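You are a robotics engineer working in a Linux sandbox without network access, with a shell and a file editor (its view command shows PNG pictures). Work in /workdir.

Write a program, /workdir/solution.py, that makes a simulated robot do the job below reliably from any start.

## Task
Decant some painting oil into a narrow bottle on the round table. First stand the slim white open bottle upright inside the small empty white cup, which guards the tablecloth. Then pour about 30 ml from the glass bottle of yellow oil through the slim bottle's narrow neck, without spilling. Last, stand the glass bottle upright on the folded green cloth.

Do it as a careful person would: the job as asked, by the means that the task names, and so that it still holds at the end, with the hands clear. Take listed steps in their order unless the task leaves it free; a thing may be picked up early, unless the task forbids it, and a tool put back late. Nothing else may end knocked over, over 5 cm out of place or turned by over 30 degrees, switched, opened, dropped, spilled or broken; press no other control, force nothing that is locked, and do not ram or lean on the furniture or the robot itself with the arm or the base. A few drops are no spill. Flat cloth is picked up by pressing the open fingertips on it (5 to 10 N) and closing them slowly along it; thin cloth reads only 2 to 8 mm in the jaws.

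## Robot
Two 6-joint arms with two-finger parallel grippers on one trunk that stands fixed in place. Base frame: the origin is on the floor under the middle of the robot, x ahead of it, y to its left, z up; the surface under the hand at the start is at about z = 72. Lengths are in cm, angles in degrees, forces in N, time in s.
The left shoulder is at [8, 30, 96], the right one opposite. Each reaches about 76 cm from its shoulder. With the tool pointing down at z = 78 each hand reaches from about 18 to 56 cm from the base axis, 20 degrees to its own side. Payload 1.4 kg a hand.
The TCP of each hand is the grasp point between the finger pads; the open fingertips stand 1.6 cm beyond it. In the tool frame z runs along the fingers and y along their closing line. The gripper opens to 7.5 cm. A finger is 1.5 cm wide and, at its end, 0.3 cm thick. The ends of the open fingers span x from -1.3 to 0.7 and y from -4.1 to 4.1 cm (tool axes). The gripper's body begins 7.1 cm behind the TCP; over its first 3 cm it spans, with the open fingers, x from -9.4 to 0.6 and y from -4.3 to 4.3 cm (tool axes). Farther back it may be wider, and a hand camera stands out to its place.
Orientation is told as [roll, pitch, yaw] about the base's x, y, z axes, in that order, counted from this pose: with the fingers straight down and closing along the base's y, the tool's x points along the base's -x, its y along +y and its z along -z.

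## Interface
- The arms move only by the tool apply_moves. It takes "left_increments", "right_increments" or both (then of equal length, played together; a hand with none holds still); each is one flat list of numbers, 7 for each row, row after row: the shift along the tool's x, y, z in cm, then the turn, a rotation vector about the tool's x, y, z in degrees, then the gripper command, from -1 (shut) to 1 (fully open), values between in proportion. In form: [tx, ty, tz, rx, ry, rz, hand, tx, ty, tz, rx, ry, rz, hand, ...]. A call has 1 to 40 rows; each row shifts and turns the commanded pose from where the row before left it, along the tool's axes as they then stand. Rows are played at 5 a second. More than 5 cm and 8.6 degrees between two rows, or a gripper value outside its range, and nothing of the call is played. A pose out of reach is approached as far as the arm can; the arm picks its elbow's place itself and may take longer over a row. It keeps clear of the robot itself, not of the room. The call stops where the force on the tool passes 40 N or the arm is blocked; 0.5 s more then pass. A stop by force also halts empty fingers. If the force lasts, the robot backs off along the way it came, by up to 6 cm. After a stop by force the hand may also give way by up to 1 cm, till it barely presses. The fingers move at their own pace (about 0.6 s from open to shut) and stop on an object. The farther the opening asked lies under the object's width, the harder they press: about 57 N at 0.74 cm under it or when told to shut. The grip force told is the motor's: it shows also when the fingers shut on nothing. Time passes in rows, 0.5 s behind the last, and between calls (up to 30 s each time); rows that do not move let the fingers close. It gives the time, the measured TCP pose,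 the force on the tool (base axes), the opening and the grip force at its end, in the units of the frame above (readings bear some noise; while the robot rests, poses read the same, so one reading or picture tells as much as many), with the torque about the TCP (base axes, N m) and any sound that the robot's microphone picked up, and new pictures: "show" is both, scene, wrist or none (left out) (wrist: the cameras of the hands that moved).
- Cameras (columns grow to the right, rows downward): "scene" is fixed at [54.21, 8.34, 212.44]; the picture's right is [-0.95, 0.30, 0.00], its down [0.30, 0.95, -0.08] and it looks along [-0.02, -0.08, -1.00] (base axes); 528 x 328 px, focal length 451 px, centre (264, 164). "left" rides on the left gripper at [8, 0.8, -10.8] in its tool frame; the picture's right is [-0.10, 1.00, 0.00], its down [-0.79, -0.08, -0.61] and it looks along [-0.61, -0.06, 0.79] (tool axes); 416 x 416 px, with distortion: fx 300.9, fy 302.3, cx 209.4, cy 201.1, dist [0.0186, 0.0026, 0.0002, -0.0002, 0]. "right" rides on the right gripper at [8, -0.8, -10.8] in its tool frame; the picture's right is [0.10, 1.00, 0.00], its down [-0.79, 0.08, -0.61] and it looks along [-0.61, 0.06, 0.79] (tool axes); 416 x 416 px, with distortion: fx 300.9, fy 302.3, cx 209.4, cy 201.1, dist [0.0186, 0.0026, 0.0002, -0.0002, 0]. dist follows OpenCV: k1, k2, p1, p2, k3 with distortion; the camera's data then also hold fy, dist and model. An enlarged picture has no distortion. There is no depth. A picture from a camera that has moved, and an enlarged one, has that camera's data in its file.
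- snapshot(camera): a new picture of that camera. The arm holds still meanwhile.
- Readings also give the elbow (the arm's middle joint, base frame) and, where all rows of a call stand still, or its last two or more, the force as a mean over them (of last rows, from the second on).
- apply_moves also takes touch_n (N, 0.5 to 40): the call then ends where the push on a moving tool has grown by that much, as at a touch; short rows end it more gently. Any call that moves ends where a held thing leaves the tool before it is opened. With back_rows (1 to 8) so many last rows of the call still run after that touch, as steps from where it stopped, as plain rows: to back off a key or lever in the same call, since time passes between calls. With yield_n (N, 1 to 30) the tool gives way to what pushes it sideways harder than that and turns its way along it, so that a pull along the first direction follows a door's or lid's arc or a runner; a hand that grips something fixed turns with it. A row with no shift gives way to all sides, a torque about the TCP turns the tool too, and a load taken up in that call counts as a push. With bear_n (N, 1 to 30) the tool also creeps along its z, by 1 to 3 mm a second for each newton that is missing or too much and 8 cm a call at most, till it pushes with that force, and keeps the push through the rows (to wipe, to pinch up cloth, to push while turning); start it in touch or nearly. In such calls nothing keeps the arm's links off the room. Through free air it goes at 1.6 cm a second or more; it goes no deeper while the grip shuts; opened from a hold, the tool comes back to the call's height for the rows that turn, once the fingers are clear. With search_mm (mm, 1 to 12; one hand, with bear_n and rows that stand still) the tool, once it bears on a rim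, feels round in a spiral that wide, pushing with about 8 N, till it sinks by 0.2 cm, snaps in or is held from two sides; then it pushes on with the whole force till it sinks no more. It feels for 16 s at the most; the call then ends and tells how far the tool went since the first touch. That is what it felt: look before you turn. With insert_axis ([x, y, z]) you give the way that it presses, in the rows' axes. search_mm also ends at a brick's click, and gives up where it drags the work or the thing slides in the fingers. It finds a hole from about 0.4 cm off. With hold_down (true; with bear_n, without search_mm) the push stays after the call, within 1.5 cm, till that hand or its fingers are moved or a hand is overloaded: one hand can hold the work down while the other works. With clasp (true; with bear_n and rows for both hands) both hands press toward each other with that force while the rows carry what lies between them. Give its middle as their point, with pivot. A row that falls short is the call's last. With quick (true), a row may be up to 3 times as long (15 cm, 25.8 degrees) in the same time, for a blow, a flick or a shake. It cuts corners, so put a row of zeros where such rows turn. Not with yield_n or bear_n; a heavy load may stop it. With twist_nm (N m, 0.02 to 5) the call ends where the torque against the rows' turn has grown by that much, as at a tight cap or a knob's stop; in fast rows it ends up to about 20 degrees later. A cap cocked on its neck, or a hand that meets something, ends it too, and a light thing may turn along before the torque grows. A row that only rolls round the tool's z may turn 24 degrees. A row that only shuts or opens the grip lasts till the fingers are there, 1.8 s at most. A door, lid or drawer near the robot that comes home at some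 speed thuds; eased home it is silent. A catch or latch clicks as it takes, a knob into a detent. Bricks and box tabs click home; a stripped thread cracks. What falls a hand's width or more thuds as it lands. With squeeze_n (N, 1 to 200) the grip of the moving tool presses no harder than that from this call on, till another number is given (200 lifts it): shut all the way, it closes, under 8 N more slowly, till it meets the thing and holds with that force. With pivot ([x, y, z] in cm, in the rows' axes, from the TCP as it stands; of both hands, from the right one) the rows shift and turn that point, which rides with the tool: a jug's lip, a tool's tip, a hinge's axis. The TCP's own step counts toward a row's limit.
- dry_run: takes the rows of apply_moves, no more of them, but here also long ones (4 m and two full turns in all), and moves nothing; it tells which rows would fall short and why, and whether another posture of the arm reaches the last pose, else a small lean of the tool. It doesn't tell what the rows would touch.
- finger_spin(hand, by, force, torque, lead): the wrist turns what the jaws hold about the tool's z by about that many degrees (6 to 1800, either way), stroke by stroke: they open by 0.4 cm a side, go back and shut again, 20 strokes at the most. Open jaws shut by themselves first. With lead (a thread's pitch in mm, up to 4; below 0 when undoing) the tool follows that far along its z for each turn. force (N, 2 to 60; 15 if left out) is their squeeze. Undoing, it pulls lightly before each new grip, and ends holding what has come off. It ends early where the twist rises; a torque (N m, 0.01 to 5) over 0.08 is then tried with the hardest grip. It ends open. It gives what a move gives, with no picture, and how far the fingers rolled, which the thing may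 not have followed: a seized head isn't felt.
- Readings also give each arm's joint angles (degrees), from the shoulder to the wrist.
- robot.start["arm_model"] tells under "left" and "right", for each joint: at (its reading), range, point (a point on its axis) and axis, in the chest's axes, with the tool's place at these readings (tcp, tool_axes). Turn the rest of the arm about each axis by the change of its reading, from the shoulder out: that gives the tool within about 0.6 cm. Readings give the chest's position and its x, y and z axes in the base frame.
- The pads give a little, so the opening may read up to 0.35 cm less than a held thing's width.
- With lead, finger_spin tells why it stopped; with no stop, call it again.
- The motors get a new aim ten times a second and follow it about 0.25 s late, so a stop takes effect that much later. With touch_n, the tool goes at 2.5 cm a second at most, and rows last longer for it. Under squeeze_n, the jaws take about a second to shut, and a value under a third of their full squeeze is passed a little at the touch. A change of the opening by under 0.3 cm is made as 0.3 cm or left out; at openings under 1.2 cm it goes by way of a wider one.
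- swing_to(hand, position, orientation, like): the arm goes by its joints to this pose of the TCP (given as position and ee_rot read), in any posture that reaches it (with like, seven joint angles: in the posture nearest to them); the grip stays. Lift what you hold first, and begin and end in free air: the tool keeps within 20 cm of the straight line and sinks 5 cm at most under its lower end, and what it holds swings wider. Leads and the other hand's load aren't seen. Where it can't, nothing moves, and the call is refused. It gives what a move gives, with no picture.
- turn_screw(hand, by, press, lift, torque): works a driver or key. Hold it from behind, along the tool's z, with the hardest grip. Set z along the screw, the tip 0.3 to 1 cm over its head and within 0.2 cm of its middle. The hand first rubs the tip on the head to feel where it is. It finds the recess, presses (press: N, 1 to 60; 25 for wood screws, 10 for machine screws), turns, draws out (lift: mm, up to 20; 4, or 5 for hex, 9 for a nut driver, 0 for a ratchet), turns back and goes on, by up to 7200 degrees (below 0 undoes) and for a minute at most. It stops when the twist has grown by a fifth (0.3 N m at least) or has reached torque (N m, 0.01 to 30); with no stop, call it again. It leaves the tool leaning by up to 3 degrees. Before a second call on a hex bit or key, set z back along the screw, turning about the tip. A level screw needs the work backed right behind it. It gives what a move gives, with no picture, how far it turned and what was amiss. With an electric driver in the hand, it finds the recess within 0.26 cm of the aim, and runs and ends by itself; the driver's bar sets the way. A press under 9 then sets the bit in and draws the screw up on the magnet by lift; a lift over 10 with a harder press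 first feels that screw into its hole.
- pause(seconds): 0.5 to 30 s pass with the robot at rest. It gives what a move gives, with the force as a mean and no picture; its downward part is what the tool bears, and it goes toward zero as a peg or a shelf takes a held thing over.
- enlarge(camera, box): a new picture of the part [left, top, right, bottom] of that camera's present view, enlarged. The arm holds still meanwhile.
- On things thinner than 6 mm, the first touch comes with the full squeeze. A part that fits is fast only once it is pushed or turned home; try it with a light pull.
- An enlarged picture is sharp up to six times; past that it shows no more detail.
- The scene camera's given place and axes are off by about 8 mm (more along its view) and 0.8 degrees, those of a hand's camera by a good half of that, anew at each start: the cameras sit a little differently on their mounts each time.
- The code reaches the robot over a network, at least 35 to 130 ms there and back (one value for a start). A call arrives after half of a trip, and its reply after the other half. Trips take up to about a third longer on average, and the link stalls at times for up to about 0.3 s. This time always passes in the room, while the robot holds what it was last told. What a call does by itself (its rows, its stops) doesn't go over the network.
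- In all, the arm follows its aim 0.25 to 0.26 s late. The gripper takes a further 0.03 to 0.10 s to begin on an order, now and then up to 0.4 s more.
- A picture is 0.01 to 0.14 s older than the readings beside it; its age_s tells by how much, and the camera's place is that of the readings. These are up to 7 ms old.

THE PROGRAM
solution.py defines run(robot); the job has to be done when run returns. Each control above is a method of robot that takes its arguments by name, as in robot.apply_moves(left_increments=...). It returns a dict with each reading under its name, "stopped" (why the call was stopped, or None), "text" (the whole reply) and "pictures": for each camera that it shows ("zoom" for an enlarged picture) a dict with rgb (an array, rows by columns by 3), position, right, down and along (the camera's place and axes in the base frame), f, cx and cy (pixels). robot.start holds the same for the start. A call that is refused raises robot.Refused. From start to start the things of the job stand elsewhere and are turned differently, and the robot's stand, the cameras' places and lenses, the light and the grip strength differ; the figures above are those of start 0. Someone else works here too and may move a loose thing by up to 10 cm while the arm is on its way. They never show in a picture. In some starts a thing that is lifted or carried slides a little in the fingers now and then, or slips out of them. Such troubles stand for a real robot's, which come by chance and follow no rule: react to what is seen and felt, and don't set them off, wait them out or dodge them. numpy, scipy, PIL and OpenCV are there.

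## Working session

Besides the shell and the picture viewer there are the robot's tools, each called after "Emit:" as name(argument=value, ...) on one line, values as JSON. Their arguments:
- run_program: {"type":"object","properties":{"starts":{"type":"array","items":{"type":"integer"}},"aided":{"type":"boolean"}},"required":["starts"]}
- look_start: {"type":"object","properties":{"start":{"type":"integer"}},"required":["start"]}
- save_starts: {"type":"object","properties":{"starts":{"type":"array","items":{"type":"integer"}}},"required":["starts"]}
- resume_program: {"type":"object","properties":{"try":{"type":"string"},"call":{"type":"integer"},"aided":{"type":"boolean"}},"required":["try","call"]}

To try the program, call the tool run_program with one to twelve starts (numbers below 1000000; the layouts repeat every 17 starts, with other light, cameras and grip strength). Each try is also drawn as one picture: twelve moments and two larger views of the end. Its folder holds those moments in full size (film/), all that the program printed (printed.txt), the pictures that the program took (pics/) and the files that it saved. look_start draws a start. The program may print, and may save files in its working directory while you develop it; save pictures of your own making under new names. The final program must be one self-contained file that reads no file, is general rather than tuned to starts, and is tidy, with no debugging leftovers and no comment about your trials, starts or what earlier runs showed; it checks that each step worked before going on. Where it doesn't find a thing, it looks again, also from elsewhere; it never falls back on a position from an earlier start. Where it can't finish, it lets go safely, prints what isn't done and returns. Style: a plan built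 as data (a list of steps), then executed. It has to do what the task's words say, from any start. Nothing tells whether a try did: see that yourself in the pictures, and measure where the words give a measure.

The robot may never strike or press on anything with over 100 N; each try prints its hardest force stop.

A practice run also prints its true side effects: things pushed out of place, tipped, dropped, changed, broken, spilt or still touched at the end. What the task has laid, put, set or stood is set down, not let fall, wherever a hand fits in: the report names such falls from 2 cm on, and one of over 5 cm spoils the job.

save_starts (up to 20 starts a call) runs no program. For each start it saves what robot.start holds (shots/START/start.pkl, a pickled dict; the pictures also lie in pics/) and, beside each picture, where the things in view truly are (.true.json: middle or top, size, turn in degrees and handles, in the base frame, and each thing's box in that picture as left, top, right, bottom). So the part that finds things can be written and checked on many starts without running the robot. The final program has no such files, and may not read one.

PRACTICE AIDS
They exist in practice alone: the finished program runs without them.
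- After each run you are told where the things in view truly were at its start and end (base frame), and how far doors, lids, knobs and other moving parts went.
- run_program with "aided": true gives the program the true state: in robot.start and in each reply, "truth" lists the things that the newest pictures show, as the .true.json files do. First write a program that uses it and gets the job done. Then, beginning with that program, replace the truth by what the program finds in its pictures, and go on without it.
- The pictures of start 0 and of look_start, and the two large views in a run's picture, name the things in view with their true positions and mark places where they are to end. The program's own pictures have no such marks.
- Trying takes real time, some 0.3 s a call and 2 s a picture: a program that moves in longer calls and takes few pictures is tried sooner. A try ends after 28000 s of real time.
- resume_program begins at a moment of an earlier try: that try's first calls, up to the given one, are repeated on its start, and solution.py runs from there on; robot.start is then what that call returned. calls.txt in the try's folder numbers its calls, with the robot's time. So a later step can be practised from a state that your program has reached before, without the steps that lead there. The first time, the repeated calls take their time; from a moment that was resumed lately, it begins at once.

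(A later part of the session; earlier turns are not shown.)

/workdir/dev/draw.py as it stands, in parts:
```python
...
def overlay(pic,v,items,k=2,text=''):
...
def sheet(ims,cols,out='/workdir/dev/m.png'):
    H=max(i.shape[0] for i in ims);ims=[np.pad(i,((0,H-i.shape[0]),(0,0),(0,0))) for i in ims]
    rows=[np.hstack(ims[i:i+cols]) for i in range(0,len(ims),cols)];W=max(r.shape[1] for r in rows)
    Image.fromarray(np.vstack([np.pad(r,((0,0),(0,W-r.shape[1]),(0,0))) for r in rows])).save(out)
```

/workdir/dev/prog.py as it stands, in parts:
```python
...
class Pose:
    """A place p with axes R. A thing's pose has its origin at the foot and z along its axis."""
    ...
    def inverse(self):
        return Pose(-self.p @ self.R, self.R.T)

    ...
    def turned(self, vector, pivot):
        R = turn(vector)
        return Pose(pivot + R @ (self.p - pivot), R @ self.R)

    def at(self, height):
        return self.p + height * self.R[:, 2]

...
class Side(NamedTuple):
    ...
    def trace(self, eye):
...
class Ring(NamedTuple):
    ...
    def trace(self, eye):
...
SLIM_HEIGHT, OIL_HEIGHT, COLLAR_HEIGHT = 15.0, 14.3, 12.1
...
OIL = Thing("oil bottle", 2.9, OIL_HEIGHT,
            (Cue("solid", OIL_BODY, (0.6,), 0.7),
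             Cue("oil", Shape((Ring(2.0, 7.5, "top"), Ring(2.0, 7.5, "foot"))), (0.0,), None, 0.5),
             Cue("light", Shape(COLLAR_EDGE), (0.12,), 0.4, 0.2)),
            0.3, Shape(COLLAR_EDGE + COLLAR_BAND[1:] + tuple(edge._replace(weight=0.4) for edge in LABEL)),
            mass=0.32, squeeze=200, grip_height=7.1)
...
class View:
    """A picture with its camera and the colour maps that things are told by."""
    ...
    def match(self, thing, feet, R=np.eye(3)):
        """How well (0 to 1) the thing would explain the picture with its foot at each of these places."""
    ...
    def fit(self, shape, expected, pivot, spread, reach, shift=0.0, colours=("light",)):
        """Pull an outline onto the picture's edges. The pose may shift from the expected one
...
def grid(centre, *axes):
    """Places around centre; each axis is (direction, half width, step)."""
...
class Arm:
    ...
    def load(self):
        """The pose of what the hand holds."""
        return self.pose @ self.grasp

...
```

```bash
cd /workdir/dev; cat parts/f_pour.py
```

```text
# ---------------------------------------------------------------- pouring

BORE_HEIGHTS = np.arange(0.375, OIL_HEIGHT, 0.05)
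BORE_RADII = np.interp(BORE_HEIGHTS, (8.55, 10.02, 11.87), (2.74, 2.47, 1.14))


def volume_below(tilt, level):
    """The oil in the tilted bottle when its surface lies level cm above the collar's middle."""
    depth = np.clip((level - (BORE_HEIGHTS - COLLAR_HEIGHT) * cos(tilt)) / sin(tilt) / BORE_RADII, -1, 1)
    return 0.05 * np.sum(BORE_RADII ** 2 * (np.pi - np.arccos(depth) + depth * np.sqrt(1 - depth ** 2)))


def brim(tilt):
    """The level at which oil reaches the lip."""
    return (OIL_HEIGHT - COLLAR_HEIGHT) * cos(tilt) - BORE_RADII[-1] * sin(tilt)


def tilt_for(volume, head):
    """The tilt at which this much oil stands head cm above the lip."""
    tilts = np.arange(110, 30, -2.0)
    return float(np.interp(volume, [volume_below(t, brim(t) + head) for t in tilts], tilts))


def lip_of(bottle):
    axis = bottle.R[:, 2]
    return bottle.at(OIL_HEIGHT) + 1.2 * unit(axis * axis[2] - UP)


def slant_of(arm):
    """The angle from the fingers, backward, to the held bottle's axis; positive toward the camera."""
    x, _, z = arm.grasp.R[:, 2]
    return math.degrees(math.atan2(x, -z))


def holds_to_pour(arm):
    return not arm.slid and 30 < slant_of(arm) < 66


class Pour:
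    """The oil bottle over the slim one. The pouring hand's camera keeps the lip over the mouth;
    the other hand's camera reads the oil's level on the bottle's shoulder."""

    GAP, SHORT = 1.35, 0.15                 # the lip's place: above the mouth, and short of its middle
    DROOP, HOVER = 0.7, 2.6                 # the loaded hand lies lower than it reads; it arrives this high
    REACH = 70.0                            # the farthest that the mouth should be from the shoulder
    STILL, TRICKLE, STREAM = -0.15, 0.3, 0.95       # heights of the oil above the lip

    def __init__(self, table, arm, watcher):
        self.table, self.arm, self.watcher, self.grasp = table, arm, watcher, arm.grasp
        height = table.origins[OIL][2] + CUP_FLOOR + SLIM_HEIGHT + self.DROOP
        self.mouth = np.array([*table.places[SLIM][:2], height])
        self.course, self.twist, self.first_tilt = table.choose(arm, self._stances(), "pour", spare=(SLIM,))
        self.tilt, self.rise = self.first_tilt, self.HOVER
        self.overview = self.collar_offset = self.full = None
        self.poured = 0.0

    def _stances(self):
        for course, twist, first in product(range(110, 200, 5), range(-5, 36, 5), (52, 58, 64)):
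            poses = [self._hand_pose(course, twist, *stage) for stage in ((first, self.HOVER), (70, 2), (90, 0))]
            yield abs(twist - 5) / 80 + abs(course - 150) / 150 + (first - 52) / 40, poses, (course, twist, first)

    def _hand_pose(self, course, twist, tilt, rise):
        """The bottle's top points toward the heading course, the hand beside it and raised by twist."""
        bottle = Pose(R=turn(course * UP) @ turn(tilt * Y) @ turn((90 + twist) * UP))
        lip = self.mouth + (self.GAP + rise) * UP - self.SHORT * heading(course)
        return bottle.moved(lip - lip_of(bottle)) @ self.grasp.inverse()

    def post_watcher(self):
        """Set the other hand's camera a little below the oil's surface, looking at the bottle's shoulder."""
        def options():
            target = self.table.places[SLIM] + (SLIM_HEIGHT - 0.3) * UP - 2.5 * heading(self.course)
            pouring = self.arm.spheres(self.arm.joints(self._hand_pose(self.course, self.twist, 80, 0)))
            for angle, distance in product(range(25, 71, 5), (27, 29, 31, 34)):
                pose = self.watcher.aiming(target + distance * heading(self.course - angle), target, -5)
                body = self.watcher.spheres(self.watcher.joints(pose))
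                gap = (cdist(body[:, :3], pouring[:, :3]) - body[:, 3:] - pouring[:, 3]).min()
                yield abs(angle - 50) / 40 + abs(distance - 29) / 20 + max(0, 7 - gap) / 2, [pose], pose

        self.table.travel(self.watcher, self.table.choose(self.watcher, options(), "watch"))

    def approach(self):
        """Bring the lip over the mouth; if that is out of the picture, a little lower and farther on."""
        self.overview = self.watcher.view()
        self.table.travel(self.arm, self._hand_pose(self.course, self.twist, self.tilt, self.rise))
        try:
            self.aim(2.4)
        except Trouble:
            if not holds_to_pour(self.arm):
                raise
            self.mouth = self.mouth + 0.8 * heading(self.course)
            self.tip(self.tilt, self.HOVER / 2)
            self.aim(3.0)

    def tip(self, tilt, rise=0.0, swing=1.5):
        """Turn the bottle about its lip, which ends rise cm above its pouring place."""
        n = int(max(abs(tilt - self.tilt) / swing, abs(rise - self.rise) / 0.5)) + 1
        steps = np.linspace((self.tilt, self.rise), (tilt, rise), n + 1)[1:]
        self.arm.follow([self.arm.joints(self._hand_pose(self.course, self.twist, *step)) for step in steps])
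        self.tilt, self.rise = tilt, rise

    def aim(self, half=0.6):
        """Find collar and mouth anew; returns how far, sideways, the lip is from its place."""
        view = self.arm.view()
        track_collar(self.arm, view)
        if not holds_to_pour(self.arm):
            raise Trouble("the oil bottle has slid in the fingers")
        self.grasp = self.arm.grasp
        expected = Pose(self.mouth - SLIM_HEIGHT * UP)
        found = view.locate(MOUTH if half > 1 else KNOWN_MOUTH, expected, self.mouth, (half, half, half, 3),
                            *box(half, half, max(0.15, half / 14)))
        self.mouth = found.seen.at(SLIM_HEIGHT)
        return apart(lip_of(self.arm.load), self.mouth - self.SHORT * heading(self.course))

    def gauge(self):
        """The volume of the oil in the bottle."""
        half, offset = 0.8, self.collar_offset
        if offset is None:
            half, offset = 2.0, self.table.places[SLIM] + SLIM_HEIGHT * UP - self.mouth
        view = self.watcher.view(self.overview.frame(self.arm.load.at(10.5) + offset, 5.5))
        expected, self.collar_offset = self.arm.load.moved(offset), None
        bottle = view.locate(BAND, expected, expected.at(COLLAR_HEIGHT), (0.3, 0.3, 0.5, 2),
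                             (view.axes[0], half, 0.06), (view.axes[1], half, 0.06)).seen
        self.collar_offset = bottle.at(COLLAR_HEIGHT) - self.arm.load.at(COLLAR_HEIGHT)
        return volume_below(self.arm.load.tilt, oil_level(view, bottle))

    def measure(self):
        """Tilt on and come down until the oil stands just below the lip; returns its volume as read on the way."""
        volumes = []
        for _ in range(16):
            volumes.append(self.gauge())
            ahead = tilt_for(max(volumes[-2:]), self.STILL) - self.tilt
            if ahead < 0.6 and self.rise == 0 and len(volumes) > 2 and np.std(volumes[-3:]) < 3:
                return float(np.median(volumes[-4:]))
            step = min(ahead, 5, max(ahead / 2, 1.5))
            self.tip(self.tilt + step, min(self.rise, 0.15 * max(0.0, ahead - step - 2)))
            self.aim(1.0)
        raise Trouble("the oil's level makes no sense")

    def centre(self):
        for _ in range(6):
            if self.aim(1.0) < 0.25:
                return
            self.tip(self.tilt)
        raise Trouble("the lip does not come over the mouth")

    def stream(self, amount):
        """Tilt on slowly until this much has left the bottle, or the lip is off its place."""
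        left, flow = self.full - self.poured, 0.0
        for _ in range(45):
            pace = 0.0 if self.poured + 2.5 * flow > amount else 0.6 if self.poured > 3 else 1.0
            onward = max(self.tilt + pace, min(self.tilt + 2.5, tilt_for(left, self.TRICKLE)))
            self.tip(min(onward, tilt_for(left, self.STREAM)))
            if self.aim() > 0.65:
                return
            gone = float(np.clip(left - self.gauge(), -3, 7))
            left, flow, self.poured = left - gone, (flow + gone) / 2, self.poured + gone
            if self.poured + flow / 2 > amount:
                return

    def run(self, dose):
        """Let a thin stream run, tilt back to measure at rest, and top up if need be."""
        self.full = self.measure()
        for _ in range(6):
            self.centre()
            try:
                self.stream(dose)
            except Trouble as trouble:
                print(f"pouring is broken off: {trouble}")
                if not self.arm.held:
                    raise
            self.tip(max(self.first_tilt, tilt_for(self.full - self.poured, self.STILL) - 6), swing=2.5)
            self.table.link.call("pause", seconds=1.5)
            self.poured = self.full - self.measure()
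            if self.poured > dose - 3.5:
                return
        raise Trouble("the oil does not run")

    def withdraw(self):
        self.tip(min(self.tilt, self.first_tilt), self.HOVER + 1, swing=2.5)


def track_collar(arm, view):
    """Follow the oil bottle by its collar, as it slides along its axis and turns about the fingers' pads."""
    load = arm.load
    x, y, z = load.R.T
    for width, enough in ((0.2, 1.5 * COLLAR.enough), (0.8, COLLAR.enough)):
        feet = grid(load.p, (x, 2, 0.1), (y, width, 0.1), (z, 2.6, 0.2))
        scores = view.match(COLLAR, feet, load.R)
        if scores.max() > enough:
            break
    arm.astray = scores.max() <= enough
    if arm.astray:
        raise Trouble("the oil bottle's collar is not clear to see")
    seen = view.fit(COLLAR.shape, Pose(feet[scores.argmax()], load.R), arm.pose.p, (0.2, 0.2, 0.2, 0.1), 0.12).seen
    slide = seen.p - load.p
    if np.linalg.norm(slide) > 0.1:
        angle = np.degrees(slide @ x / (COLLAR_HEIGHT - OIL.grip_height))
        arm.hold_at(seen.turned(angle * y, seen.at(COLLAR_HEIGHT)))


def oil_level(view, bottle):
    """The height over the collar's middle of the sharp line on the shoulder that has amber below it."""
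    axis = bottle.R[:, 2]
    side, up = unit(np.cross(UP, axis)), unit(UP - axis * axis[2])
    side *= np.sign(side @ (view.eye - bottle.p))
    shoulder = (BORE_HEIGHTS > 7.8) & (BORE_HEIGHTS < 11.5)
    h, r, levels = BORE_HEIGHTS[shoulder], BORE_RADII[shoulder], np.arange(-4.8, 1.0, 0.01)
    high = (levels[:, None] - (h - COLLAR_HEIGHT) * axis[2]) / up[2]
    wide = np.sqrt(np.maximum(r ** 2 - high ** 2, 0))
    line = bottle.p + h[:, None] * axis + high[..., None] * up + wide[..., None] * side
    lines = line + np.linspace(-0.04, 0.04, 5)[:, None, None, None] * (h - h.mean())[:, None] * UP
    warm, red = (np.nan_to_num(view.sample(view.maps[colour], lines)) for colour in ("warm", "red"))

    def fall(strip, rows):
        return (np.roll(strip, rows, 1) - np.roll(strip, -rows, 1)) * (wide > 0.3)

    amber, edge = ramp(warm, 0, 0.14), np.tanh((fall(red, 5) / 0.06) ** 2)
    sharp = np.tanh(2 * fall(amber, 5)) + 1.5 * edge * (1 - np.roll(edge, 12, 1))
    oil_below = fall(ndimage.uniform_filter1d(amber, 70, 1), 35)
    scores = (sharp.mean(-1) * np.maximum(oil_below.mean(-1), 0)).max(0)
    if scores.max() < 0.2:
        raise Trouble("the oil's surface is not to be seen")
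    return levels[scores.argmax()]
```

```bash
cd /workdir/dev; cat parts/g_job.py
```

```text
# ---------------------------------------------------------------- the job

def front_grasps(arm, point):
    """Fingers pointing away from the shoulder and slanting down, the camera below them."""
    for swerve, pitch in product(range(-40, 41, 10), range(45, 81, 5)):
        R = hand_axes(bearing(point - arm.base) + swerve, pitch)
        yield abs(swerve) / 100 + (pitch - 45) / 80, Pose(point, R)


def side_grasps(arm, point):
    """Fingers pointing to the robot's left and slanting down, the camera over the bottle's mouth."""
    for yaw, slant in product(range(50, 141, 2), (42, 36, 48)):
        yield abs(slant - 42) / 20 + abs(yaw - 90) / 200, Pose(point, hand_axes(yaw + 180, slant - 90))


def spots_around(place, radius):
    """Pairs of a penalty and a place to set something down."""
    return [(0.0, place)] + [(0.3, place + radius * heading(angle)) for angle in range(0, 360, 60)]


def track_slim(arm, view):
    """Follow the upright slim bottle as it turns and slides in the fingers, by its flanks and its top."""
    flanks = view.fit(SLIM_FLANKS, arm.load, arm.pose.p, (0.3, 0.3, 0.1, 6), 0.7)
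    bottle = flanks.seen if flanks.quality > 0.6 else arm.load
    feet = grid(bottle.at(-1.5), (bottle.R[:, 2], 2.5, 0.1))
    scores = view.match(TIP, feet, bottle.R)
    if scores.max() > TIP.enough:
        bottle = Pose(feet[scores.argmax()], bottle.R)
    if np.linalg.norm(bottle.p - arm.load.p) > 0.45:
        arm.hold_at(bottle)


def track_oil(arm, view):
    """Find the oil bottle that hangs over the table, at whatever slant it has come to in the fingers."""
    def best_match(angle):
        pose = arm.load.turned(angle * arm.load.R[:, 1], arm.pose.p)
        x, y, z = pose.R.T
        feet = grid(pose.at(-1.0), (x, 1.2, 0.2), (y, 0.6, 0.2), (z, 2.4, 0.3))
        scores = view.match(OIL, feet, pose.R)
        return scores.max(), Pose(feet[scores.argmax()], pose.R)

    with suppress(Trouble):
        track_collar(arm, view)
    if arm.slid:
        score, pose = max(map(best_match, range(-45, 46, 5)), key=lambda match: match[0])
        if score > OIL.enough:
            arm.hold_at(view.fit(OIL.shape, pose, pose.at(COLLAR_HEIGHT), (0.3, 0.3, 0.3, 4), 0.3).seen)


def straighten(arm):
    """Turn the hand until the bottle in it is seen to be upright."""
    foot = arm.load.p
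    for _ in range(3):
        (track_slim if arm.held is SLIM else track_oil)(arm, arm.view())
        if arm.load.tilt < 5:
            return
        arm.line(arm.holding(foot), 0.8, 2.0)


class Job(Table):
    """The steps of the job, and what has been done of it."""

    DIPPED = 1.8        # with the slim bottle this high over the cup's floor, the hand's camera sees the rim

    def __init__(self, robot):
        super().__init__(robot)
        self.origins = {}                       # where each bottle stood, as the hand that took it has it
        self.stood, self.poured = set(), 0.0
        self.attempts = {SLIM: [], OIL: []}     # grasps that came to nothing
        self.upset = self.clear = False
        self.leeway = 3.5                       # how far the cup may still be shifted

    def pick(self, arm, thing, grasps, lift, guises):
        """Close in on a thing with a look at each stage, grip it and lift it. The guises tell
        how it looks from just before the fingers and from between them."""
        def options(reluctance):
            for penalty, pose in grasps(arm, self.places[thing] + thing.grip_height * UP):
                penalty += reluctance * pose.angle_to(arm.pose)
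                penalty += 0.4 * sum(pose.angle_to(other) < 15 for other in failed)
                penalty += self.hidden(arm, backed(pose, 2) @ arm.lens, pose.p, 3.0, (thing,)) / 2
                yield penalty, [backed(pose, 10), backed(pose, 5), pose, pose.moved(lift * UP)], pose

        def choose(reluctance):
            return self.choose(arm, options(reluctance), f"take the {thing.name}", spare=(thing,))

        self.inspect(arm, thing)
        failed = list(self.attempts[thing])
        grasp = choose(0)
        self.attempts[thing].append(grasp)
        for _ in range(4):
            self.travel(arm, backed(grasp, 10))
            arm.level_by(self.sight(arm, thing, 3.0, 1.5, 2.5).seen)
            grasp = choose(1 / 30)
            if grasp.angle_to(arm.pose) < 10 and np.linalg.norm(backed(grasp, 10).p - arm.pose.p) < 3:
                break
        else:
            raise Trouble(f"the hand does not line up with the {thing.name}")
        grasp = grasp.moved(-self.places[thing])
        searches = (1.5, 0.25, 1.0), (1.0, 2.0 if thing is SLIM else 0.2, 0.3)
        for distance, search, guise in zip((5, 0), searches, guises):
            arm.line(backed(grasp, distance).moved(self.places[thing]))
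            arm.level_by(self.sight(arm, thing, *search, guise).seen)
        arm.line(grasp.moved(self.places[thing]))
        arm.close_on(thing, Pose(self.places[thing]))
        self.attempts[thing].clear()
        self.origins[thing] = self.places.pop(thing)
        arm.line(arm.pose_at(arm.aim).moved(lift * UP), stride=0.8)

    def carry_to(self, arm, spots, height, spare=()):
        """Bring the held thing upright to height above one of the spots (penalty, foot), turned as suits the arm."""
        def options():
            for (penalty, foot), yaw in product(spots, range(0, 360, 4)):
                pose = Pose(foot, turn(yaw * UP)) @ arm.grasp.inverse()
                crosswise = abs(bearing(pose.R[:, 2]) - bearing(foot - arm.base))
                swing = np.abs(arm.joints(pose) - arm.aim).max()
                stages = [pose.moved(height * UP), pose.moved(3 * UP)]
                yield penalty + crosswise / 100 + max(0, swing - 90) / 30, stages, pose

        pose = self.choose(arm, options(), f"set the {arm.held.name} down", spare)
        self.travel(arm, pose.moved(height * UP))

    def let_go(self, arm):
        self.shifted(arm.held, arm.load.p)
        arm.release()
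        arm.back_off()

    def put_back(self, arm):
        origin = self.origins[arm.held]
        if arm.held is OIL and slant_of(arm) < -20:
            self.carry_to(arm, list(self.free_spots(origin + 13 * heading(bearing(arm.base - origin)))), 6)
        else:
            self.carry_to(arm, [(0.0, origin), *self.free_spots(origin)], 6)
            straighten(arm)
        arm.lower(arm.load.p[2] - origin[2] - 2.2 * arm.slid)
        self.let_go(arm)

    def poor_holds(self):
        return [arm for arm in self.arms if arm.slid or arm.held is OIL and not holds_to_pour(arm)]

    def change_hold(self):
        self.put_back(self.poor_holds()[0])

    def pick_slim(self):
        self.pick(self.left, SLIM, front_grasps, 11.0, (SLIM, SHADED))
        track_slim(self.left, self.left.view())

    def in_cup(self, height):
        return self.places[CUP] + (CUP_FLOOR + height) * UP

    def lower_slim(self):
        arm = self.left
        self.inspect(arm, CUP, 28, 38, 10)
        self.note(CUP, np.array([*self.places[CUP][:2], self.origins[SLIM][2]]))
        self.carry_to(arm, [(0, self.in_cup(0))], 9.5, spare=(CUP,))
        track_slim(arm, arm.view())
        if arm.slid:
            raise Trouble("the slim bottle has slid in the fingers")
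        for height in (8.5, self.DIPPED):
            arm.line(arm.holding(self.in_cup(height)), 0.6)
        self.centre_in_cup(arm)
        self.draw_cup_nearer(arm)
        arm.lower(arm.load.p[2] - self.in_cup(0)[2])
        self.nested = True
        self.let_go(arm)

    def centre_in_cup(self, arm):
        for allowance in (0.4, 0.45, 0.5, 0.6, 0.7, 0.8):
            view = arm.view()
            track_slim(arm, view)
            cup = view.locate(RIM, Pose(self.places[CUP]), arm.pose.p, (1, 1, 0.6, 0.5), *box(2, 1.2, 0.2))
            self.note(CUP, cup.place)
            if apart(cup.place, arm.load.p) < allowance and arm.load.tilt < 8 * allowance:
                return
            arm.line(arm.holding(self.in_cup(self.DIPPED)), 0.4)
        raise Trouble("the slim bottle does not line up with the cup")

    def draw_cup_nearer(self, arm):
        """If the cup stands too far off to pour into, slide it a little with the slim bottle's foot."""
        cup, way = self.places[CUP], heading(bearing(self.right.base - self.places[CUP]))
        length = min(apart(cup, self.right.base) - Pour.REACH, self.leeway)
        crowded = OIL in self.places and apart(cup + length * way, self.places[OIL]) < CUP.radius + OIL.radius + 3
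        if length > 0.8 and not crowded:
            self.leeway -= length
            for shift, height in ((0, 1.1), (length + CUP_PLAY, 1.1), (length, self.DIPPED)):
                arm.line(arm.holding(self.in_cup(height) + shift * way), 0.3)
            self.shifted(CUP, cup + length * way)
            self.centre_in_cup(arm)

    def check_slim(self, arm):
        """See that the slim bottle stands upright in the cup."""
        view = arm.view()
        cup = self.sight(arm, CUP, 4, view=view)
        expected = Pose(cup.seen.at(CUP_FLOOR), cup.seen.R)
        bottle = view.locate(NECK, expected, expected.p, (0.7, 0.7, 0.2, 2), *box(1.5, 0, 0.3)).seen
        self.places[SLIM] = cup.place + (bottle.p - cup.seen.p) @ cup.seen.R
        if (cup.seen.inverse() @ bottle).tilt > 7:
            raise Trouble("the slim bottle leans in the cup")

    def confirm_slim(self):
        for distance, rise in ((29, 28), (33, 40), (33, 18)):
            self.take_viewpoint(self.left, self.places[CUP] + 8 * UP, distance, rise, 5, subject=(CUP, SLIM))
            try:
                self.check_slim(self.left)
            except Trouble as trouble:
                print(f"looking again: {trouble}")
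                continue
            self.stood.add(SLIM)
            return
        if CUP not in self.unsure:
            self.nested = False
            self.unsure.add(SLIM)
        raise Trouble("the slim bottle is not seen to stand in the cup")

    def pick_oil(self):
        """Take the oil bottle from the side; if it stands too far off for that, from the front, to bring it nearer."""
        self.park(self.left)
        try:
            self.pick(self.right, OIL, side_grasps, 7.0, (OIL, OIL))
        except OutOfReach:
            self.pick(self.right, OIL, front_grasps, 7.0, (LABELLED, LABELLED))
        if not self.poor_holds():
            track_collar(self.right, self.right.view())

    def pour(self):
        self.park(self.left)
        self.watch()
        for _ in range(2):
            pour = Pour(self, self.right, self.left)
            pour.post_watcher()
            self.left.level_by(self.sight(self.left, CUP, 4).seen)
        pour = Pour(self, self.right, self.left)
        pour.approach()
        try:
            pour.run(DOSE - self.poured)
        finally:
            self.poured += pour.poured
            if self.right.held:
                pour.withdraw()

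    def check_cloth(self):
        """See, past the hand, that no green has turned to bare tablecloth around the cloth, nor the reverse."""
        points = grid(self.places[CLOTH] - self.offset, (X, 18, 1), (Y, 18, 1))
        then, now = (view.sample(view.maps["green"], points) for view in (self.views[CLOTH], self.scene()))
        if np.sum(then * now < -0.6) > 25:
            self.unsure.add(CLOTH)
            raise Trouble("the green cloth has been moved")

    def stand_oil(self):
        arm = self.right
        self.go_by(np.median([*self.misses.values()] or [self.offset], 0))
        self.watch()
        top = self.places[CLOTH] + CLOTH.height * UP
        self.carry_to(arm, spots_around(top + 0.7 * heading(bearing(self.CENTRE - top)), 2.0), 7)
        self.check_cloth()
        straighten(arm)
        arm.lower(arm.load.p[2] - self.origins[OIL][2] - CLOTH.height)
        self.check_cloth()
        self.let_go(arm)
        if self.sight(arm, OIL, 2, 2).seen.tilt > 12:
            raise Trouble("the oil bottle does not stand upright")
        self.stood.add(OIL)

    def clear_hands(self):
        for arm in self.arms:
            if not arm.held:
                self.park(arm)
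        self.clear = True

    def regroup(self):
        """After a setback: free the fingers, lift what is held and clear the view."""
        if OIL not in self.stood:
            self.stood.discard(SLIM)
        for arm in self.arms:
            arm.trim[:] = 0
            if not arm.held and arm.grip == SHUT:
                arm.release()
            if arm.held:
                clearance = self.origins[arm.held][2] + 9.5 - arm.load.p[2]
                if clearance > 0:
                    arm.line(arm.pose_at(arm.aim).moved(clearance * UP), 0.8)
                self.carry_to(arm, spots_around(arm.base * [0, 0.7, 0] + [37, 0, TABLE], 4.0), 12)
            else:
                if arm.pose.p[2] < TABLE + 16:
                    arm.back_off()
                self.park(arm)
        self.upset = False

    def give_up(self):
        for arm in self.arms:
            for act in (self.put_back,) * bool(arm.held) + (self.park,):
                try:
                    act(arm)
                except (Trouble, self.link.robot.Refused) as trouble:
                    print(f"the {arm.side} hand stays where it is: {trouble}")
                    break


class Step(NamedTuple):
    name: str
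    act: Callable
    done: Callable


PLAN = [
    Step("free the hands after a setback", Job.regroup, lambda job: not job.upset),
    Step("find the things", Job.survey, lambda job: not job.missing()),
    Step("set a bottle down to take it anew", Job.change_hold, lambda job: not job.poor_holds()),
    Step("pick up the slim bottle", Job.pick_slim, lambda job: job.left.held is SLIM or job.nested),
    Step("stand the slim bottle in the cup", Job.lower_slim, lambda job: job.nested),
    Step("see that it stands upright", Job.confirm_slim, lambda job: SLIM in job.stood),
    Step("pick up the oil bottle", Job.pick_oil, lambda job: job.right.held is OIL or OIL in job.stood),
    Step("pour 30 ml into the slim bottle", Job.pour, lambda job: job.poured > DOSE - 4),
    Step("stand the oil bottle on the cloth", Job.stand_oil, lambda job: OIL in job.stood),
    Step("take the hands clear", Job.clear_hands, lambda job: job.clear),
]


def run(robot):
    """Work at the first step of the plan that is not done, until all are or one keeps failing."""
    job, tries, setbacks = Job(robot), Counter(), Counter()
    while open_steps := [step for step in PLAN if not step.done(job)]:
        step = open_steps[0]
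        tries[step] += 1
        if setbacks[step] >= 5 or tries[step] > 15:
            job.give_up()
            print("not done:", "; ".join(step.name for step in open_steps))
            return
        print(step.name)
        try:
            step.act(job)
        except (Trouble, robot.Refused) as trouble:
            print(f"setback: {trouble}")
            setbacks[step] += 1
            job.upset = True
    print(f"done, with about {job.poured:.0f} ml poured")
```

```bash
cd /workdir/dev; cat harness.py extra.py multi.py t_mkcol.py; ls ../runs/042_start169 ../runs/042_start169/pics
```

```text
"""Runs prog.run with logging: trace.txt (text), trace.pkl (pictures and arguments), ov/*.png (overlays)."""
import pickle,os,sys,time,traceback
import prog
from prog import *
from draw import overlay
np.set_printoptions(suppress=True,linewidth=220,precision=2)
NAMES={LABELLED:'linseed',KNOWN_MOUTH:'empty var',SHADED:'empty var',SLIM:'empty var',CUP:'mixing',OIL:'linseed',CLOTH:'folded',NECK:'empty var',MOUTH:'empty var',COLLAR:'linseed',BAND:'linseed',RIM:'mixing'}
class Proxy:
    Refused=None
    def __init__(s,r):
        s.r=r;s.start=r.start;s.Refused=r.Refused;s.truth={};s.n=0;s.clock=0;s.note(r.start)
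    def note(s,rep):
        s.clock=rep.get('clock',s.clock)
        for t in rep.get('truth') or []:
            if 'centre' in t and t['name'].startswith(tuple(NAMES.values())):
                o=s.truth.get(t['name']);s.truth[t['name']]=t
                held=[a.held for a in ARMS if a.held]
                if o and not any(t['name'].startswith(NAMES[h]) for h in held):
                    d=np.subtract(t['centre'],o['centre'])
                    if np.linalg.norm(d)>0.5 or abs(t.get('tilt',0)-o.get('tilt',0))>3: log('MOVED',t['name'],np.array(o['centre']),'->',np.array(t['centre']),'tilt',t.get('tilt'))
    def T(s,th):
        t=[t for k,t in s.truth.items() if k.startswith(NAMES.get(th,'?'))];return t[0] if t else None
    def __getattr__(s,k):
        f=getattr(s.r,k)
        def g(**kw):
            rep=f(**kw);s.n+=1;s.note(rep)
            if k not in KEYS: KEYS.add(k);log('KEYS',k,'right_position' in rep,'left_position' in rep,rep.get('right_ee_rot'))
            extra=[l for l in rep['text'].split('\n') if any(w in l for w in('reach','stopped','sound','heard','thud'))]
            if extra: log('   TEXT',*extra)
            return rep
        return g
KEYS=set();SC=[];LAST=[None];HELD=set();LOG=[];REC=[];ARMS=[];P=None
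def log(*a): LOG.append('%d t%.0f '%((P.n,P.clock) if P else (0,0))+' '.join(('%.2f'%x if isinstance(x,float) else str(x)) for x in a))
def wrap(cls,name):
    def deco(f):
        old=getattr(cls,name);setattr(cls,name,lambda *a,**k:f(old,*a,**k))
    return deco
DONE=False
def install():
    @wrap(View,'__init__')
    def _(old,s,picture,correction=Pose()):
        old(s,picture,correction);LAST[0]=s;s.pic=picture;s.corr=correction;s.n=P.n;s.marks=[];REC.append(dict(n=P.n,pic=picture,corr=(correction.p,correction.R),marks=s.marks,truth=dict(P.truth)))
    @wrap(View,'fit')
    def _(old,s,*a,**k):
        s.lastfit=old(s,*a,**k);s.fits=getattr(s,'fits',[])+[s.lastfit];return s.lastfit
    @wrap(View,'match')
    def _(old,s,*a,**k):
        r=old(s,*a,**k);s.lastscore=r.max();return r
    @wrap(View,'locate')
    def _(old,s,thing,expected,pivot,spread,*axes):
        s.fits=[];f=None
        try: f=old(s,thing,expected,pivot,spread,*axes);return f
        finally:
            f=f or max(s.fits,key=lambda x:x.quality);key=[k for k,v in vars(prog).items() if v is thing][0]
            s.marks.append(dict(thing=key,expected=(expected.p,expected.R),pivot=pivot,spread=spread,axes=axes,seen=(f.seen.p,f.seen.R),q=f.quality,score=s.lastscore))
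            t=P.T(thing);tr=''
            if t and thing in(LABELLED,SHADED,SLIM,CUP,OIL,RIM): tr='true-place %s'%(np.array([*t['centre'][:2],t['foot_top_z'][0]])-f.place)
            log('  see',key,'sc',float(s.lastscore),'q',float(f.quality),'(%s)'%' '.join('%.2f'%x.quality for x in s.fits),'d',f.place-expected.p,'lean',turn_vector(f.seen.R@expected.R.T).round(1),tr)
    @wrap(Arm,'__init__')
    def _(old,s,*a):
        old(s,*a);ARMS.append(s);log('mount',s.side,s.mount.p)
    @wrap(Arm,'follow')
    def _(old,s,path,learn=True):
        try: return old(s,path,learn)
        finally: log(s.side[0],len(path),'at',s.pose.p.round(1),'err',s.pose.p-s.pose_at(path[-1]).p,'dq',(s.joints(s.pose)-path[-1]).round(1),'sl %.0f'%s.slack(path[-1]),'op',s.opening,*(('T',np.array(P.T(s.held)['centre']),P.T(s.held).get('tilt')) if s.held and P.T(s.held) else ()))
    @wrap(Arm,'_play')
    def _(old,s,commands,**k):
        try: return old(s,commands,**k)
        finally:
            if s.held is OIL and s.mass:
                c=commands[-1];r=s.link.readings
                log('  GAP %.1f cm %.1f'%(c.angle_to(s.reading),np.linalg.norm(c.p-s.reading.p)),'lead %.1f'%c.angle_to(s.chain(s.aim)[1]),'q',(s.joints(c@s.bend)-s.joints(s.pose)).round(1),'sag',s._sag(s.aim).round(1),'trim',s.trim[0,1:4].round(1),s.trim[1,1:4].round(1),'F',r['right_ft_force'])
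    @wrap(Arm,'close_on')
    def _(old,s,*a):
        try: return old(s,*a)
        finally: log('GRIP',s.opening,s.grasp and s.grasp.inverse().p,'bend',turn_vector(s.bend.R))
    def where(s):
        return ['%s %s%s'%(t.name[:4],s.places[t][:2].round(1),'e%s'%(np.array(P.T(t)['centre'][:2])-s.places[t][:2]).round(1) if P.T(t) else '') for t in s.loose() if t in s.places]
    @wrap(Table,'_search')
    def _(old,s,view,thing,*a):
        r=old(s,view,thing,*a);SC.append('%.2f'%r[0]);view.marks.append(dict(spot=r[1]-a[1],name=[k for k,v in vars(prog).items() if v is thing][0]));return r
    for nm in('survey','watch'):
        @wrap(Table,nm)
        def _(old,s,nm=nm):
            SC.clear()
            try: old(s)
            finally: log(nm,*SC,*where(s))
    prog.PLAN[1]=prog.PLAN[1]._replace(act=Table.survey)
    @wrap(Job,'check_cloth')
    def _(old,s):
        try: old(s)
        finally:
            pts=grid(s.places[CLOTH]-s.offset,(X,18,1),(Y,18,1));a,b=(v.sample(v.maps['green'],pts) for v in (s.views[CLOTH],LAST[0]))
            log('CLOTH changed',int(np.sum(a*b<-0.6)),'green',int(np.sum(b>0.5)),'true',P.T(CLOTH) and np.subtract(P.T(CLOTH)['centre'],P.T(OIL)['centre']));LAST[0].marks.append(dict(spot=s.places[CLOTH]-s.offset,name='CLOTH'))
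    @wrap(Arm,'view')
    def _(old,s,frame=None):
        v=old(s,frame);t=s.held and P.T(s.held)
        if t and frame is None:
            h=(s.load.inverse()@np.array(t['centre']))-s.held.height/2*UP;log('  inhand true-own',h,'tilt',t['tilt'],'own %.0f'%s.load.tilt)
        return v
    oldt=prog.track_slim
    def ts(arm,view):
        E=arm.load;oldt(arm,view);f=view.lastfit;log('  flanks q',float(f.quality),'foot',(f.seen.p-E.p)@E.R,'d',(f.place-E.p)@E.R)
    prog.track_slim=ts
    oldc=prog.track_collar
    def tc(arm,view):
        E=arm.load;view.lastfit=Sighting(E,E.p,0.0)
        try: oldc(arm,view)
        finally:
            f=view.lastfit;log('  see COLLAR sc',float(view.lastscore),'q',float(f.quality),'d',(f.seen.p-E.p)@E.R)
            view.marks.append(dict(thing='COLLAR',expected=(E.p,E.R),pivot=arm.pose.p,spread=None,axes=None,seen=(arm.load.p,arm.load.R),q=f.quality,score=view.lastscore))
    prog.track_collar=tc
    @wrap(Arm,'hold_at')
    def _(old,s,pose):
        g=s.grasp;old(s,pose)
        if g is not None and s.held in HELD:
            d=s.grasp.inverse().p-g.inverse().p
            if np.linalg.norm(d)>0.3 or g.angle_to(s.grasp)>2: log('SLID',s.held.name,d,float(g.angle_to(s.grasp)))
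        HELD.add(s.held)
    @wrap(Pour,'aim')
    def _(old,s,*a):
        r=old(s,*a);B=s.arm.load;F=turn(s.course*UP);t,m=P.T(OIL),P.T(SLIM);tr=''
        if t and m:
            Bt=Pose(R=turn(bearing(B.R[:,2])*UP)@turn(t['tilt']*Y));Bt=Bt.moved(np.array(t['centre'])-Bt.at(7.15));tr='true %s tilt %s'%((lip_of(Bt)-m['centre']-7.5*UP)@F,t['tilt'])
        log('AIM gap',(lip_of(B)-s.mouth)@F,'tilt %.1f'%B.tilt,'mouth',s.mouth,tr);return r
    oldl=prog.oil_level
    def lvl(view,b):
        r=oldl(view,b);view.marks.append(dict(level=r,bottle=(b.p,b.R)));return r
    prog.oil_level=lvl
    @wrap(Pour,'gauge')
    def _(old,s):
        r=old(s);t=s.arm.load.tilt;L=LAST[0].marks[-1]['level'];log('GAUGE tilt %.1f level %.2f head %.2f V %.1f'%(t,L,L-brim(t),r),'off',s.collar_offset,'poured %.1f'%(s.full-r) if s.full else '');return r
    @wrap(Pour,'approach')
    def _(old,s):
        log('STANCE',s.course,s.twist,s.first_tilt,'watch',s.watcher.pose@s.watcher.lens-s.table.places[SLIM]-15*UP);return old(s)
    prog.print=lambda *a:(log('##',*a),print(*a) if ':' in a[0] or a[0].startswith('done') else 0)
def run(robot):
    global P,DONE
    P=Proxy(robot);LOG.clear();REC.clear();ARMS.clear();HELD.clear()
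    if not DONE:
        install();DONE=True
        if os.path.exists('/workdir/dev/extra.py'): exec(open('/workdir/dev/extra.py').read(),globals())
    try: prog.run(P)
    except Exception: log(traceback.format_exc());print(traceback.format_exc()[-300:])
    finally:
        open('trace.txt','w').write('\n'.join(LOG)+'\n');pickle.dump(REC,open('trace.pkl','wb'))
import re
RUN,CALL,LAYOUT='041_start169',66,16
def nums(s): return [float(x) for x in re.findall(r'-?\d+\.?\d*',s)]
_Job=prog.Job
def factory(robot):
    live=robot.start;st=pickle.load(open(f'/workdir/shots/{LAYOUT}/start.pkl','rb'))
    log('LIVE KEYS',list(live))
    robot.start=st;job=_Job(robot);robot.start=live
    job.link.call('pause',seconds=0.5)
    L=[l for l in open(f'/workdir/runs/{RUN}/trace.txt').read().split('\n') if l[:1].isdigit() and int(l.split()[0])<=CALL]
    R=[r for r in pickle.load(open(f'/workdir/runs/{RUN}/trace.pkl','rb')) if r['n']<=CALL]
    for a in job.arms:
        a.mount=Pose(nums([l for l in L if 'mount '+a.side in l][0].split('[')[1]))
    a=job.right;a.bend=Pose(R=turn(nums([l for l in L if 'GRIP' in l][-1].split('bend')[1])))
    for b in job.arms: b.command,b.aim=b.reading,b.joints(b.pose)
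    gap=np.array(nums([l for l in L if ' GAP ' in l][-1].split(' q [')[1])[:6])
    a.command=a.chain(a.joints(a.pose)+gap)[1]
    m=[m for r in R for m in r['marks'] if m.get('thing')=='COLLAR'][-1]
    a.held,a.mass,a.width,a.grip=OIL,OIL.mass,5.71,SHUT;a.hold_at(Pose(*m['expected']));a.astray=True
    job.origins={OIL:np.array([48.9,3.3,73.2]),SLIM:np.array([60.2,6.1,72.9])};job.nested=True
    v=job.scene();job.overview=View([r for r in R if r['pic']['rgb'].shape[1]==528][0]['pic'])
    for t,p in((CUP,[61.8,12.4,72]),(CLOTH,[53.9,-17.2,72])):
        job.places[t]=job.spots[t]=np.array(p,float);job.marks[t]=0.8;job.views[t]=job.overview
    job.places[SLIM]=job.places[CUP].copy();job.marks[OIL]=0.6;job.upset=True
    return job
prog.Job=factory
"""multi.py cols scale RUN:n[,n..] ...   (prefix r to rerun locate)"""
import sys
from replay import *
ims=[]
for a in sys.argv[3:]:
    run,ns=a.lstrip('r').split('=');R=load(run.replace('/','_start'))
    for r in select(R,ns.split(',')):
        if a[0]=='r': redo(r)
        ims.append(draw(r,float(sys.argv[2])*(416/528 if r['pic']['rgb'].shape[1]==528 else 1)))
sheet(ims,int(sys.argv[1]))
import glob,pickle,os,sys
from prog import *
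A=np.array([[0.10,1.0,0],[-0.79,0.08,-0.61],[-0.61,0.06,0.79]]);u,_,vt=np.linalg.svd(A);A=u@vt
for f in sorted(glob.glob('/workdir/runs/0[3-9]*/trace.pkl')+glob.glob('/workdir/runs/028*/trace.pkl')):
    name=f.split('/')[-2].replace('_start','_');out=[]
    if os.path.exists(f'/tmp/col/{name}.pkl'): continue
    for r in pickle.load(open(f,'rb')):
        ms=[m for m in r['marks'] if m.get('thing')=='COLLAR']
        if not ms: continue
        p=r['pic'];axes=np.array([p['right'],p['down'],p['along']])@r['corr'][1].T
        out.append(dict(n=r['n'],pic=p,corr=r['corr'],tool=(ms[0]['pivot'],axes.T@A),load=ms[0]['expected'],seen=ms[-1]['seen'],q=ms[-1]['q'],
          mouth=[m['seen'] for m in r['marks'] if m.get('thing') in('MOUTH','NECK')],truth={k[:5]:v for k,v in r['truth'].items()}))
    if out: pickle.dump(out,open(f'/tmp/col/{name}.pkl','wb'));print(name,len(out),end='; ')
../runs/042_start169:
calls.txt
film
film.png
pics
printed.txt
solution.py
trace.pkl
trace.txt

../runs/042_start169/pics:
085_right.json
085_right.png
087_scene.json
087_scene.png
098_right.json
098_right.png
108_left.json
108_left.png
112_scene.json
112_scene.png
113_right.json
113_right.png
115_scene.json
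115_scene.png
116_scene.json
116_scene.png
118_left.json
118_left.png
122_right.json
122_right.png
124_scene.json
124_scene.png
125_scene.json
125_scene.png
127_left.json
127_left.png
131_right.json
131_right.png
133_scene.json
133_scene.png
134_scene.json
134_scene.png
136_left.json
136_left.png
140_right.json
140_right.png
142_scene.json
142_scene.png
143_scene.json
143_scene.png
145_left.json
145_left.png
149_right.json
149_right.png
151_scene.json
151_scene.png
152_scene.json
152_scene.png
154_left.json
154_left.png
157_right.json
157_right.png
```

View /workdir/runs/042_start169/pics/098_right.png

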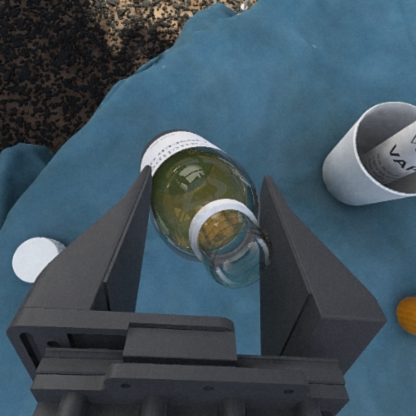

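```bash
cd /workdir/dev; cat replay.py draw.py; cat t_wide.py
```

```text
"""replay.py RUN [cols scale n | n:m[:step]]: rerun the recorded locate calls with the present code."""
import sys,time
from show import *
np.set_printoptions(suppress=True,linewidth=200,precision=2)
def select(R,args):
    sel=[]
    for a in args:
        if ':' in a:
            b=[int(x) for x in a.split(':')];sel+=[r for r in R if b[0]<=r['n']<=b[1]][::b[2] if len(b)>2 else 1]
        else: sel+=[r for r in R if r['n']==int(a)]
    return sel
def redo(r,quiet=False):
    v=View(r['pic'],Pose(*r['corr']))
    for m in r['marks']:
        if 'thing' not in m: continue
        t0=time.time();old=Pose(*m['seen']);E=Pose(*m['expected'])
        try: f=v.locate(getattr(prog,m['thing']),E,m['pivot'],m['spread'],*m['axes'])
        except Trouble as e: print(r['n'],m['thing'],'FAIL','was q %.2f'%m['q']);continue
        if not quiet: print(r['n'],m['thing'],'q %.2f (was %.2f)'%(f.quality,m['q']),'d',f.place-E.p,'top moved',f.seen.at(12)-old.at(12),'%.2fs'%(time.time()-t0))
        m['seen']=(f.seen.p,f.seen.R);m['q']=f.quality
if __name__=='__main__':
    R=load(sys.argv[1]);sel=select(R,sys.argv[4:]) if len(sys.argv)>4 else R
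    for r in sel: redo(r)
    if len(sys.argv)>4: sheet([draw(r,float(sys.argv[3])) for r in sel],int(sys.argv[2]))
from prog import *
from PIL import Image
from scipy.spatial.transform import Rotation as Rot
def tool_pose(r,h): return Pose(r[h+'_position'],Rot.from_euler('xyz',r[h+'_ee_rot'],degrees=True).as_matrix()@np.diag([-1.,1,-1]))
def overlay(pic,v,items,k=2,text=''):
    im=cv2.resize(np.ascontiguousarray(pic['rgb']),None,fx=k,fy=k,interpolation=cv2.INTER_CUBIC)
    for shape,pose,col in items:
        if isinstance(shape,np.ndarray): P=pose@shape
        else:
            P,N,L=(a[0] for a in shape.outline((pose.inverse()@v.eye)[None]));P=pose@P[L>0]
        for u in (v.project(P)+0.5)*k-0.5:
            if np.abs(u).max()<5000: cv2.circle(im,tuple(int(x) for x in np.round(u*4)),5,col,-1,cv2.LINE_AA,2)
    if im.shape[0]==im.shape[1]: im=np.ascontiguousarray(im[::-1,::-1])
    cv2.putText(im,text,(3,16),0,0.55,(0,0,0),3);cv2.putText(im,text,(3,16),0,0.55,(255,255,0),1)
    return im
def sheet(ims,cols,out='/workdir/dev/m.png'):
    H=max(i.shape[0] for i in ims);ims=[np.pad(i,((0,H-i.shape[0]),(0,0),(0,0))) for i in ims]
    rows=[np.hstack(ims[i:i+cols]) for i in range(0,len(ims),cols)];W=max(r.shape[1] for r in rows)
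    Image.fromarray(np.vstack([np.pad(r,((0,0),(0,W-r.shape[1]),(0,0))) for r in rows])).save(out)
import glob,pickle,sys,time
from draw import *
np.set_printoptions(suppress=True,precision=2,linewidth=220)
R=pickle.load(open('/tmp/col/041_169.pkl','rb'));ims=[]
for r in R[1:]:
    v=View(r['pic'],Pose(*r['corr']));T=Pose(*r['tool']);load=Pose(*r['load']);x,y,z=load.R.T;h=(load.inverse()@T.p)[2];pads=load.at(h)
    t0=time.time();feet=grid(load.at(-1.4),(x,2.4,0.1),(y,1.0,0.1),(z,2.6,0.2));sc=v.match(COLLAR,feet,load.R);k=sc.argmax()
    print(r['n'],'fixed %.2f'%sc[k],(feet[k]-load.p)@load.R,'%.1fs'%(time.time()-t0),len(feet))
    best=[]
    for a in range(-45,46,15):
        t0=time.time();P=load.turned(a*y,pads);px,py,pz=P.R.T
        feet=grid(P.at(-1.2),(px,0.7,0.1),(py,1.0,0.1),(pz,2.2,0.2));sc=v.match(COLLAR,feet,P.R);k=sc.argmax()
        print('    ',a,'%.2f'%sc[k],(feet[k]-P.p)@P.R,'%.1fs'%(time.time()-t0));best.append((sc[k],Pose(feet[k],P.R)))
    B=max(best,key=lambda b:b[0])[1]
    for lean in (0.1,10):
        f=v.fit(COLLAR.shape,B,B.at(COLLAR_HEIGHT),(0.2,0.2,0.2,lean),0.12);c=f.seen.at(COLLAR_HEIGHT)
        print('   fit q %.2f'%f.quality,'collar-pads',(c-pads)@load.R,'axis',f.seen.R[:,2]@load.R,'true axis',unit(c-np.array(r['truth']['linse']['centre']))@load.R,np.linalg.norm(c-np.array(r['truth']['linse']['centre'])))
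        ims.append(overlay(r['pic'],v,[(COLLAR.shape,f.seen,(255,0,0)),(Shape(LABEL),f.seen,(0,255,0))],1,str(r['n'])))
sheet(ims,4)
```

```bash
cd /workdir/dev; cat > t_swung.py <<'EOF'
import pickle,sys,time
from draw import *
np.set_printoptions(suppress=True,precision=2,linewidth=220)
R=[r for r in pickle.load(open('/workdir/runs/042_start169/trace.pkl','rb')) if r['n']==10]
r=R[0];pickle.dump(r,open('/tmp/sw169.pkl','wb'))
m=[m for m in r['marks'] if m.get('thing')=='COLLAR'][0]
v=View(r['pic'],Pose(*r['corr']));load=Pose(*m['expected']);tcp=m['pivot'];x,y,z=load.R.T
print('pads in load',load.inverse()@tcp, 'truth',[t for k,t in r['truth'].items() if k.startswith('lins')])
res=[]
t0=time.time()
for a in range(-45,46,9):
    row=[]
    for b in range(-24,25,8):
        P=load.turned(a*y+b*x,tcp);px,py,pz=P.R.T
        feet=grid(P.at(-1.0),(px,1.5,0.25),(py,0.75,0.25),(pz,2.4,0.4));sc=v.match(OIL,feet,P.R);k=sc.argmax()
        res.append((sc[k],a,b,Pose(feet[k],P.R),(feet[k]-P.p)@P.R));row.append(sc[k])
    print(a,np.array(row))
print(time.time()-t0)
res.sort(key=lambda e:-e[0]);ims=[]
for s,a,b,B,d in res[:4]:
    f=v.fit(OIL.shape,B,B.at(COLLAR_HEIGHT),(0.3,0.3,0.3,6),0.3)
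    print('%.2f'%s,a,b,d,'q %.2f'%f.quality,'tilt %.1f'%f.seen.tilt,'axis',f.seen.R[:,2],'mid',f.seen.at(7.15))
    ims.append(overlay(r['pic'],v,[(OIL.shape,B,(255,0,0)),(OIL.shape,f.seen,(0,255,0))],1.5,'%d %d'%(a,b)))
sheet(ims,2)
EOF
PYTHONPATH=.:$PYTHONPATH python t_swung.py
```

```text
pads in load [-0.01  0.05  7.33] truth [{'name': 'linseed oil bottle', 'centre': [48.4, 4.3, 82.0], 'size': [5.8, 5.7, 14.3], 'yaw': -112.0, 'tilt': 35, 'foot_top_z': [73.8, 90.1]}]
-45 [0.03 0.03 0.03 0.03 0.03 0.04 0.04]
-36 [0.04 0.03 0.03 0.03 0.03 0.05 0.05]
-27 [0.04 0.04 0.03 0.04 0.04 0.04 0.07]
-18 [0.05 0.05 0.06 0.09 0.13 0.08 0.09]
-9 [0.09 0.05 0.04 0.09 0.11 0.13 0.15]
0 [0.1  0.15 0.13 0.16 0.14 0.11 0.11]
9 [0.12 0.18 0.16 0.24 0.22 0.11 0.1 ]
18 [0.09 0.13 0.23 0.22 0.18 0.13 0.08]
27 [0.18 0.37 0.24 0.23 0.1  0.07 0.05]
36 [0.19 0.39 0.19 0.1  0.09 0.06 0.04]
45 [0.13 0.13 0.05 0.06 0.07 0.05 0.04]
7.251567602157593
0.39 36 -16 [ 1.   0.5 -3. ] q 0.81 tilt 34.8 axis [ 0.35 -0.45  0.82] mid [48.3   4.07 83.25]
0.37 27 -16 [ 0.75  0.25 -2.2 ] q 0.60 tilt 32.1 axis [ 0.34 -0.41  0.85] mid [48.36  3.64 83.99]
0.24 27 -8 [ 1.    0.75 -3.4 ] q 0.64 tilt 28.7 axis [ 0.24 -0.42  0.88] mid [48.9   3.92 82.9 ]
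0.24 9 0 [-0.5  -0.75 -1.8 ] q 0.36 tilt 7.6 axis [ 0.04 -0.13  0.99] mid [48.04  3.69 84.6 ]
```

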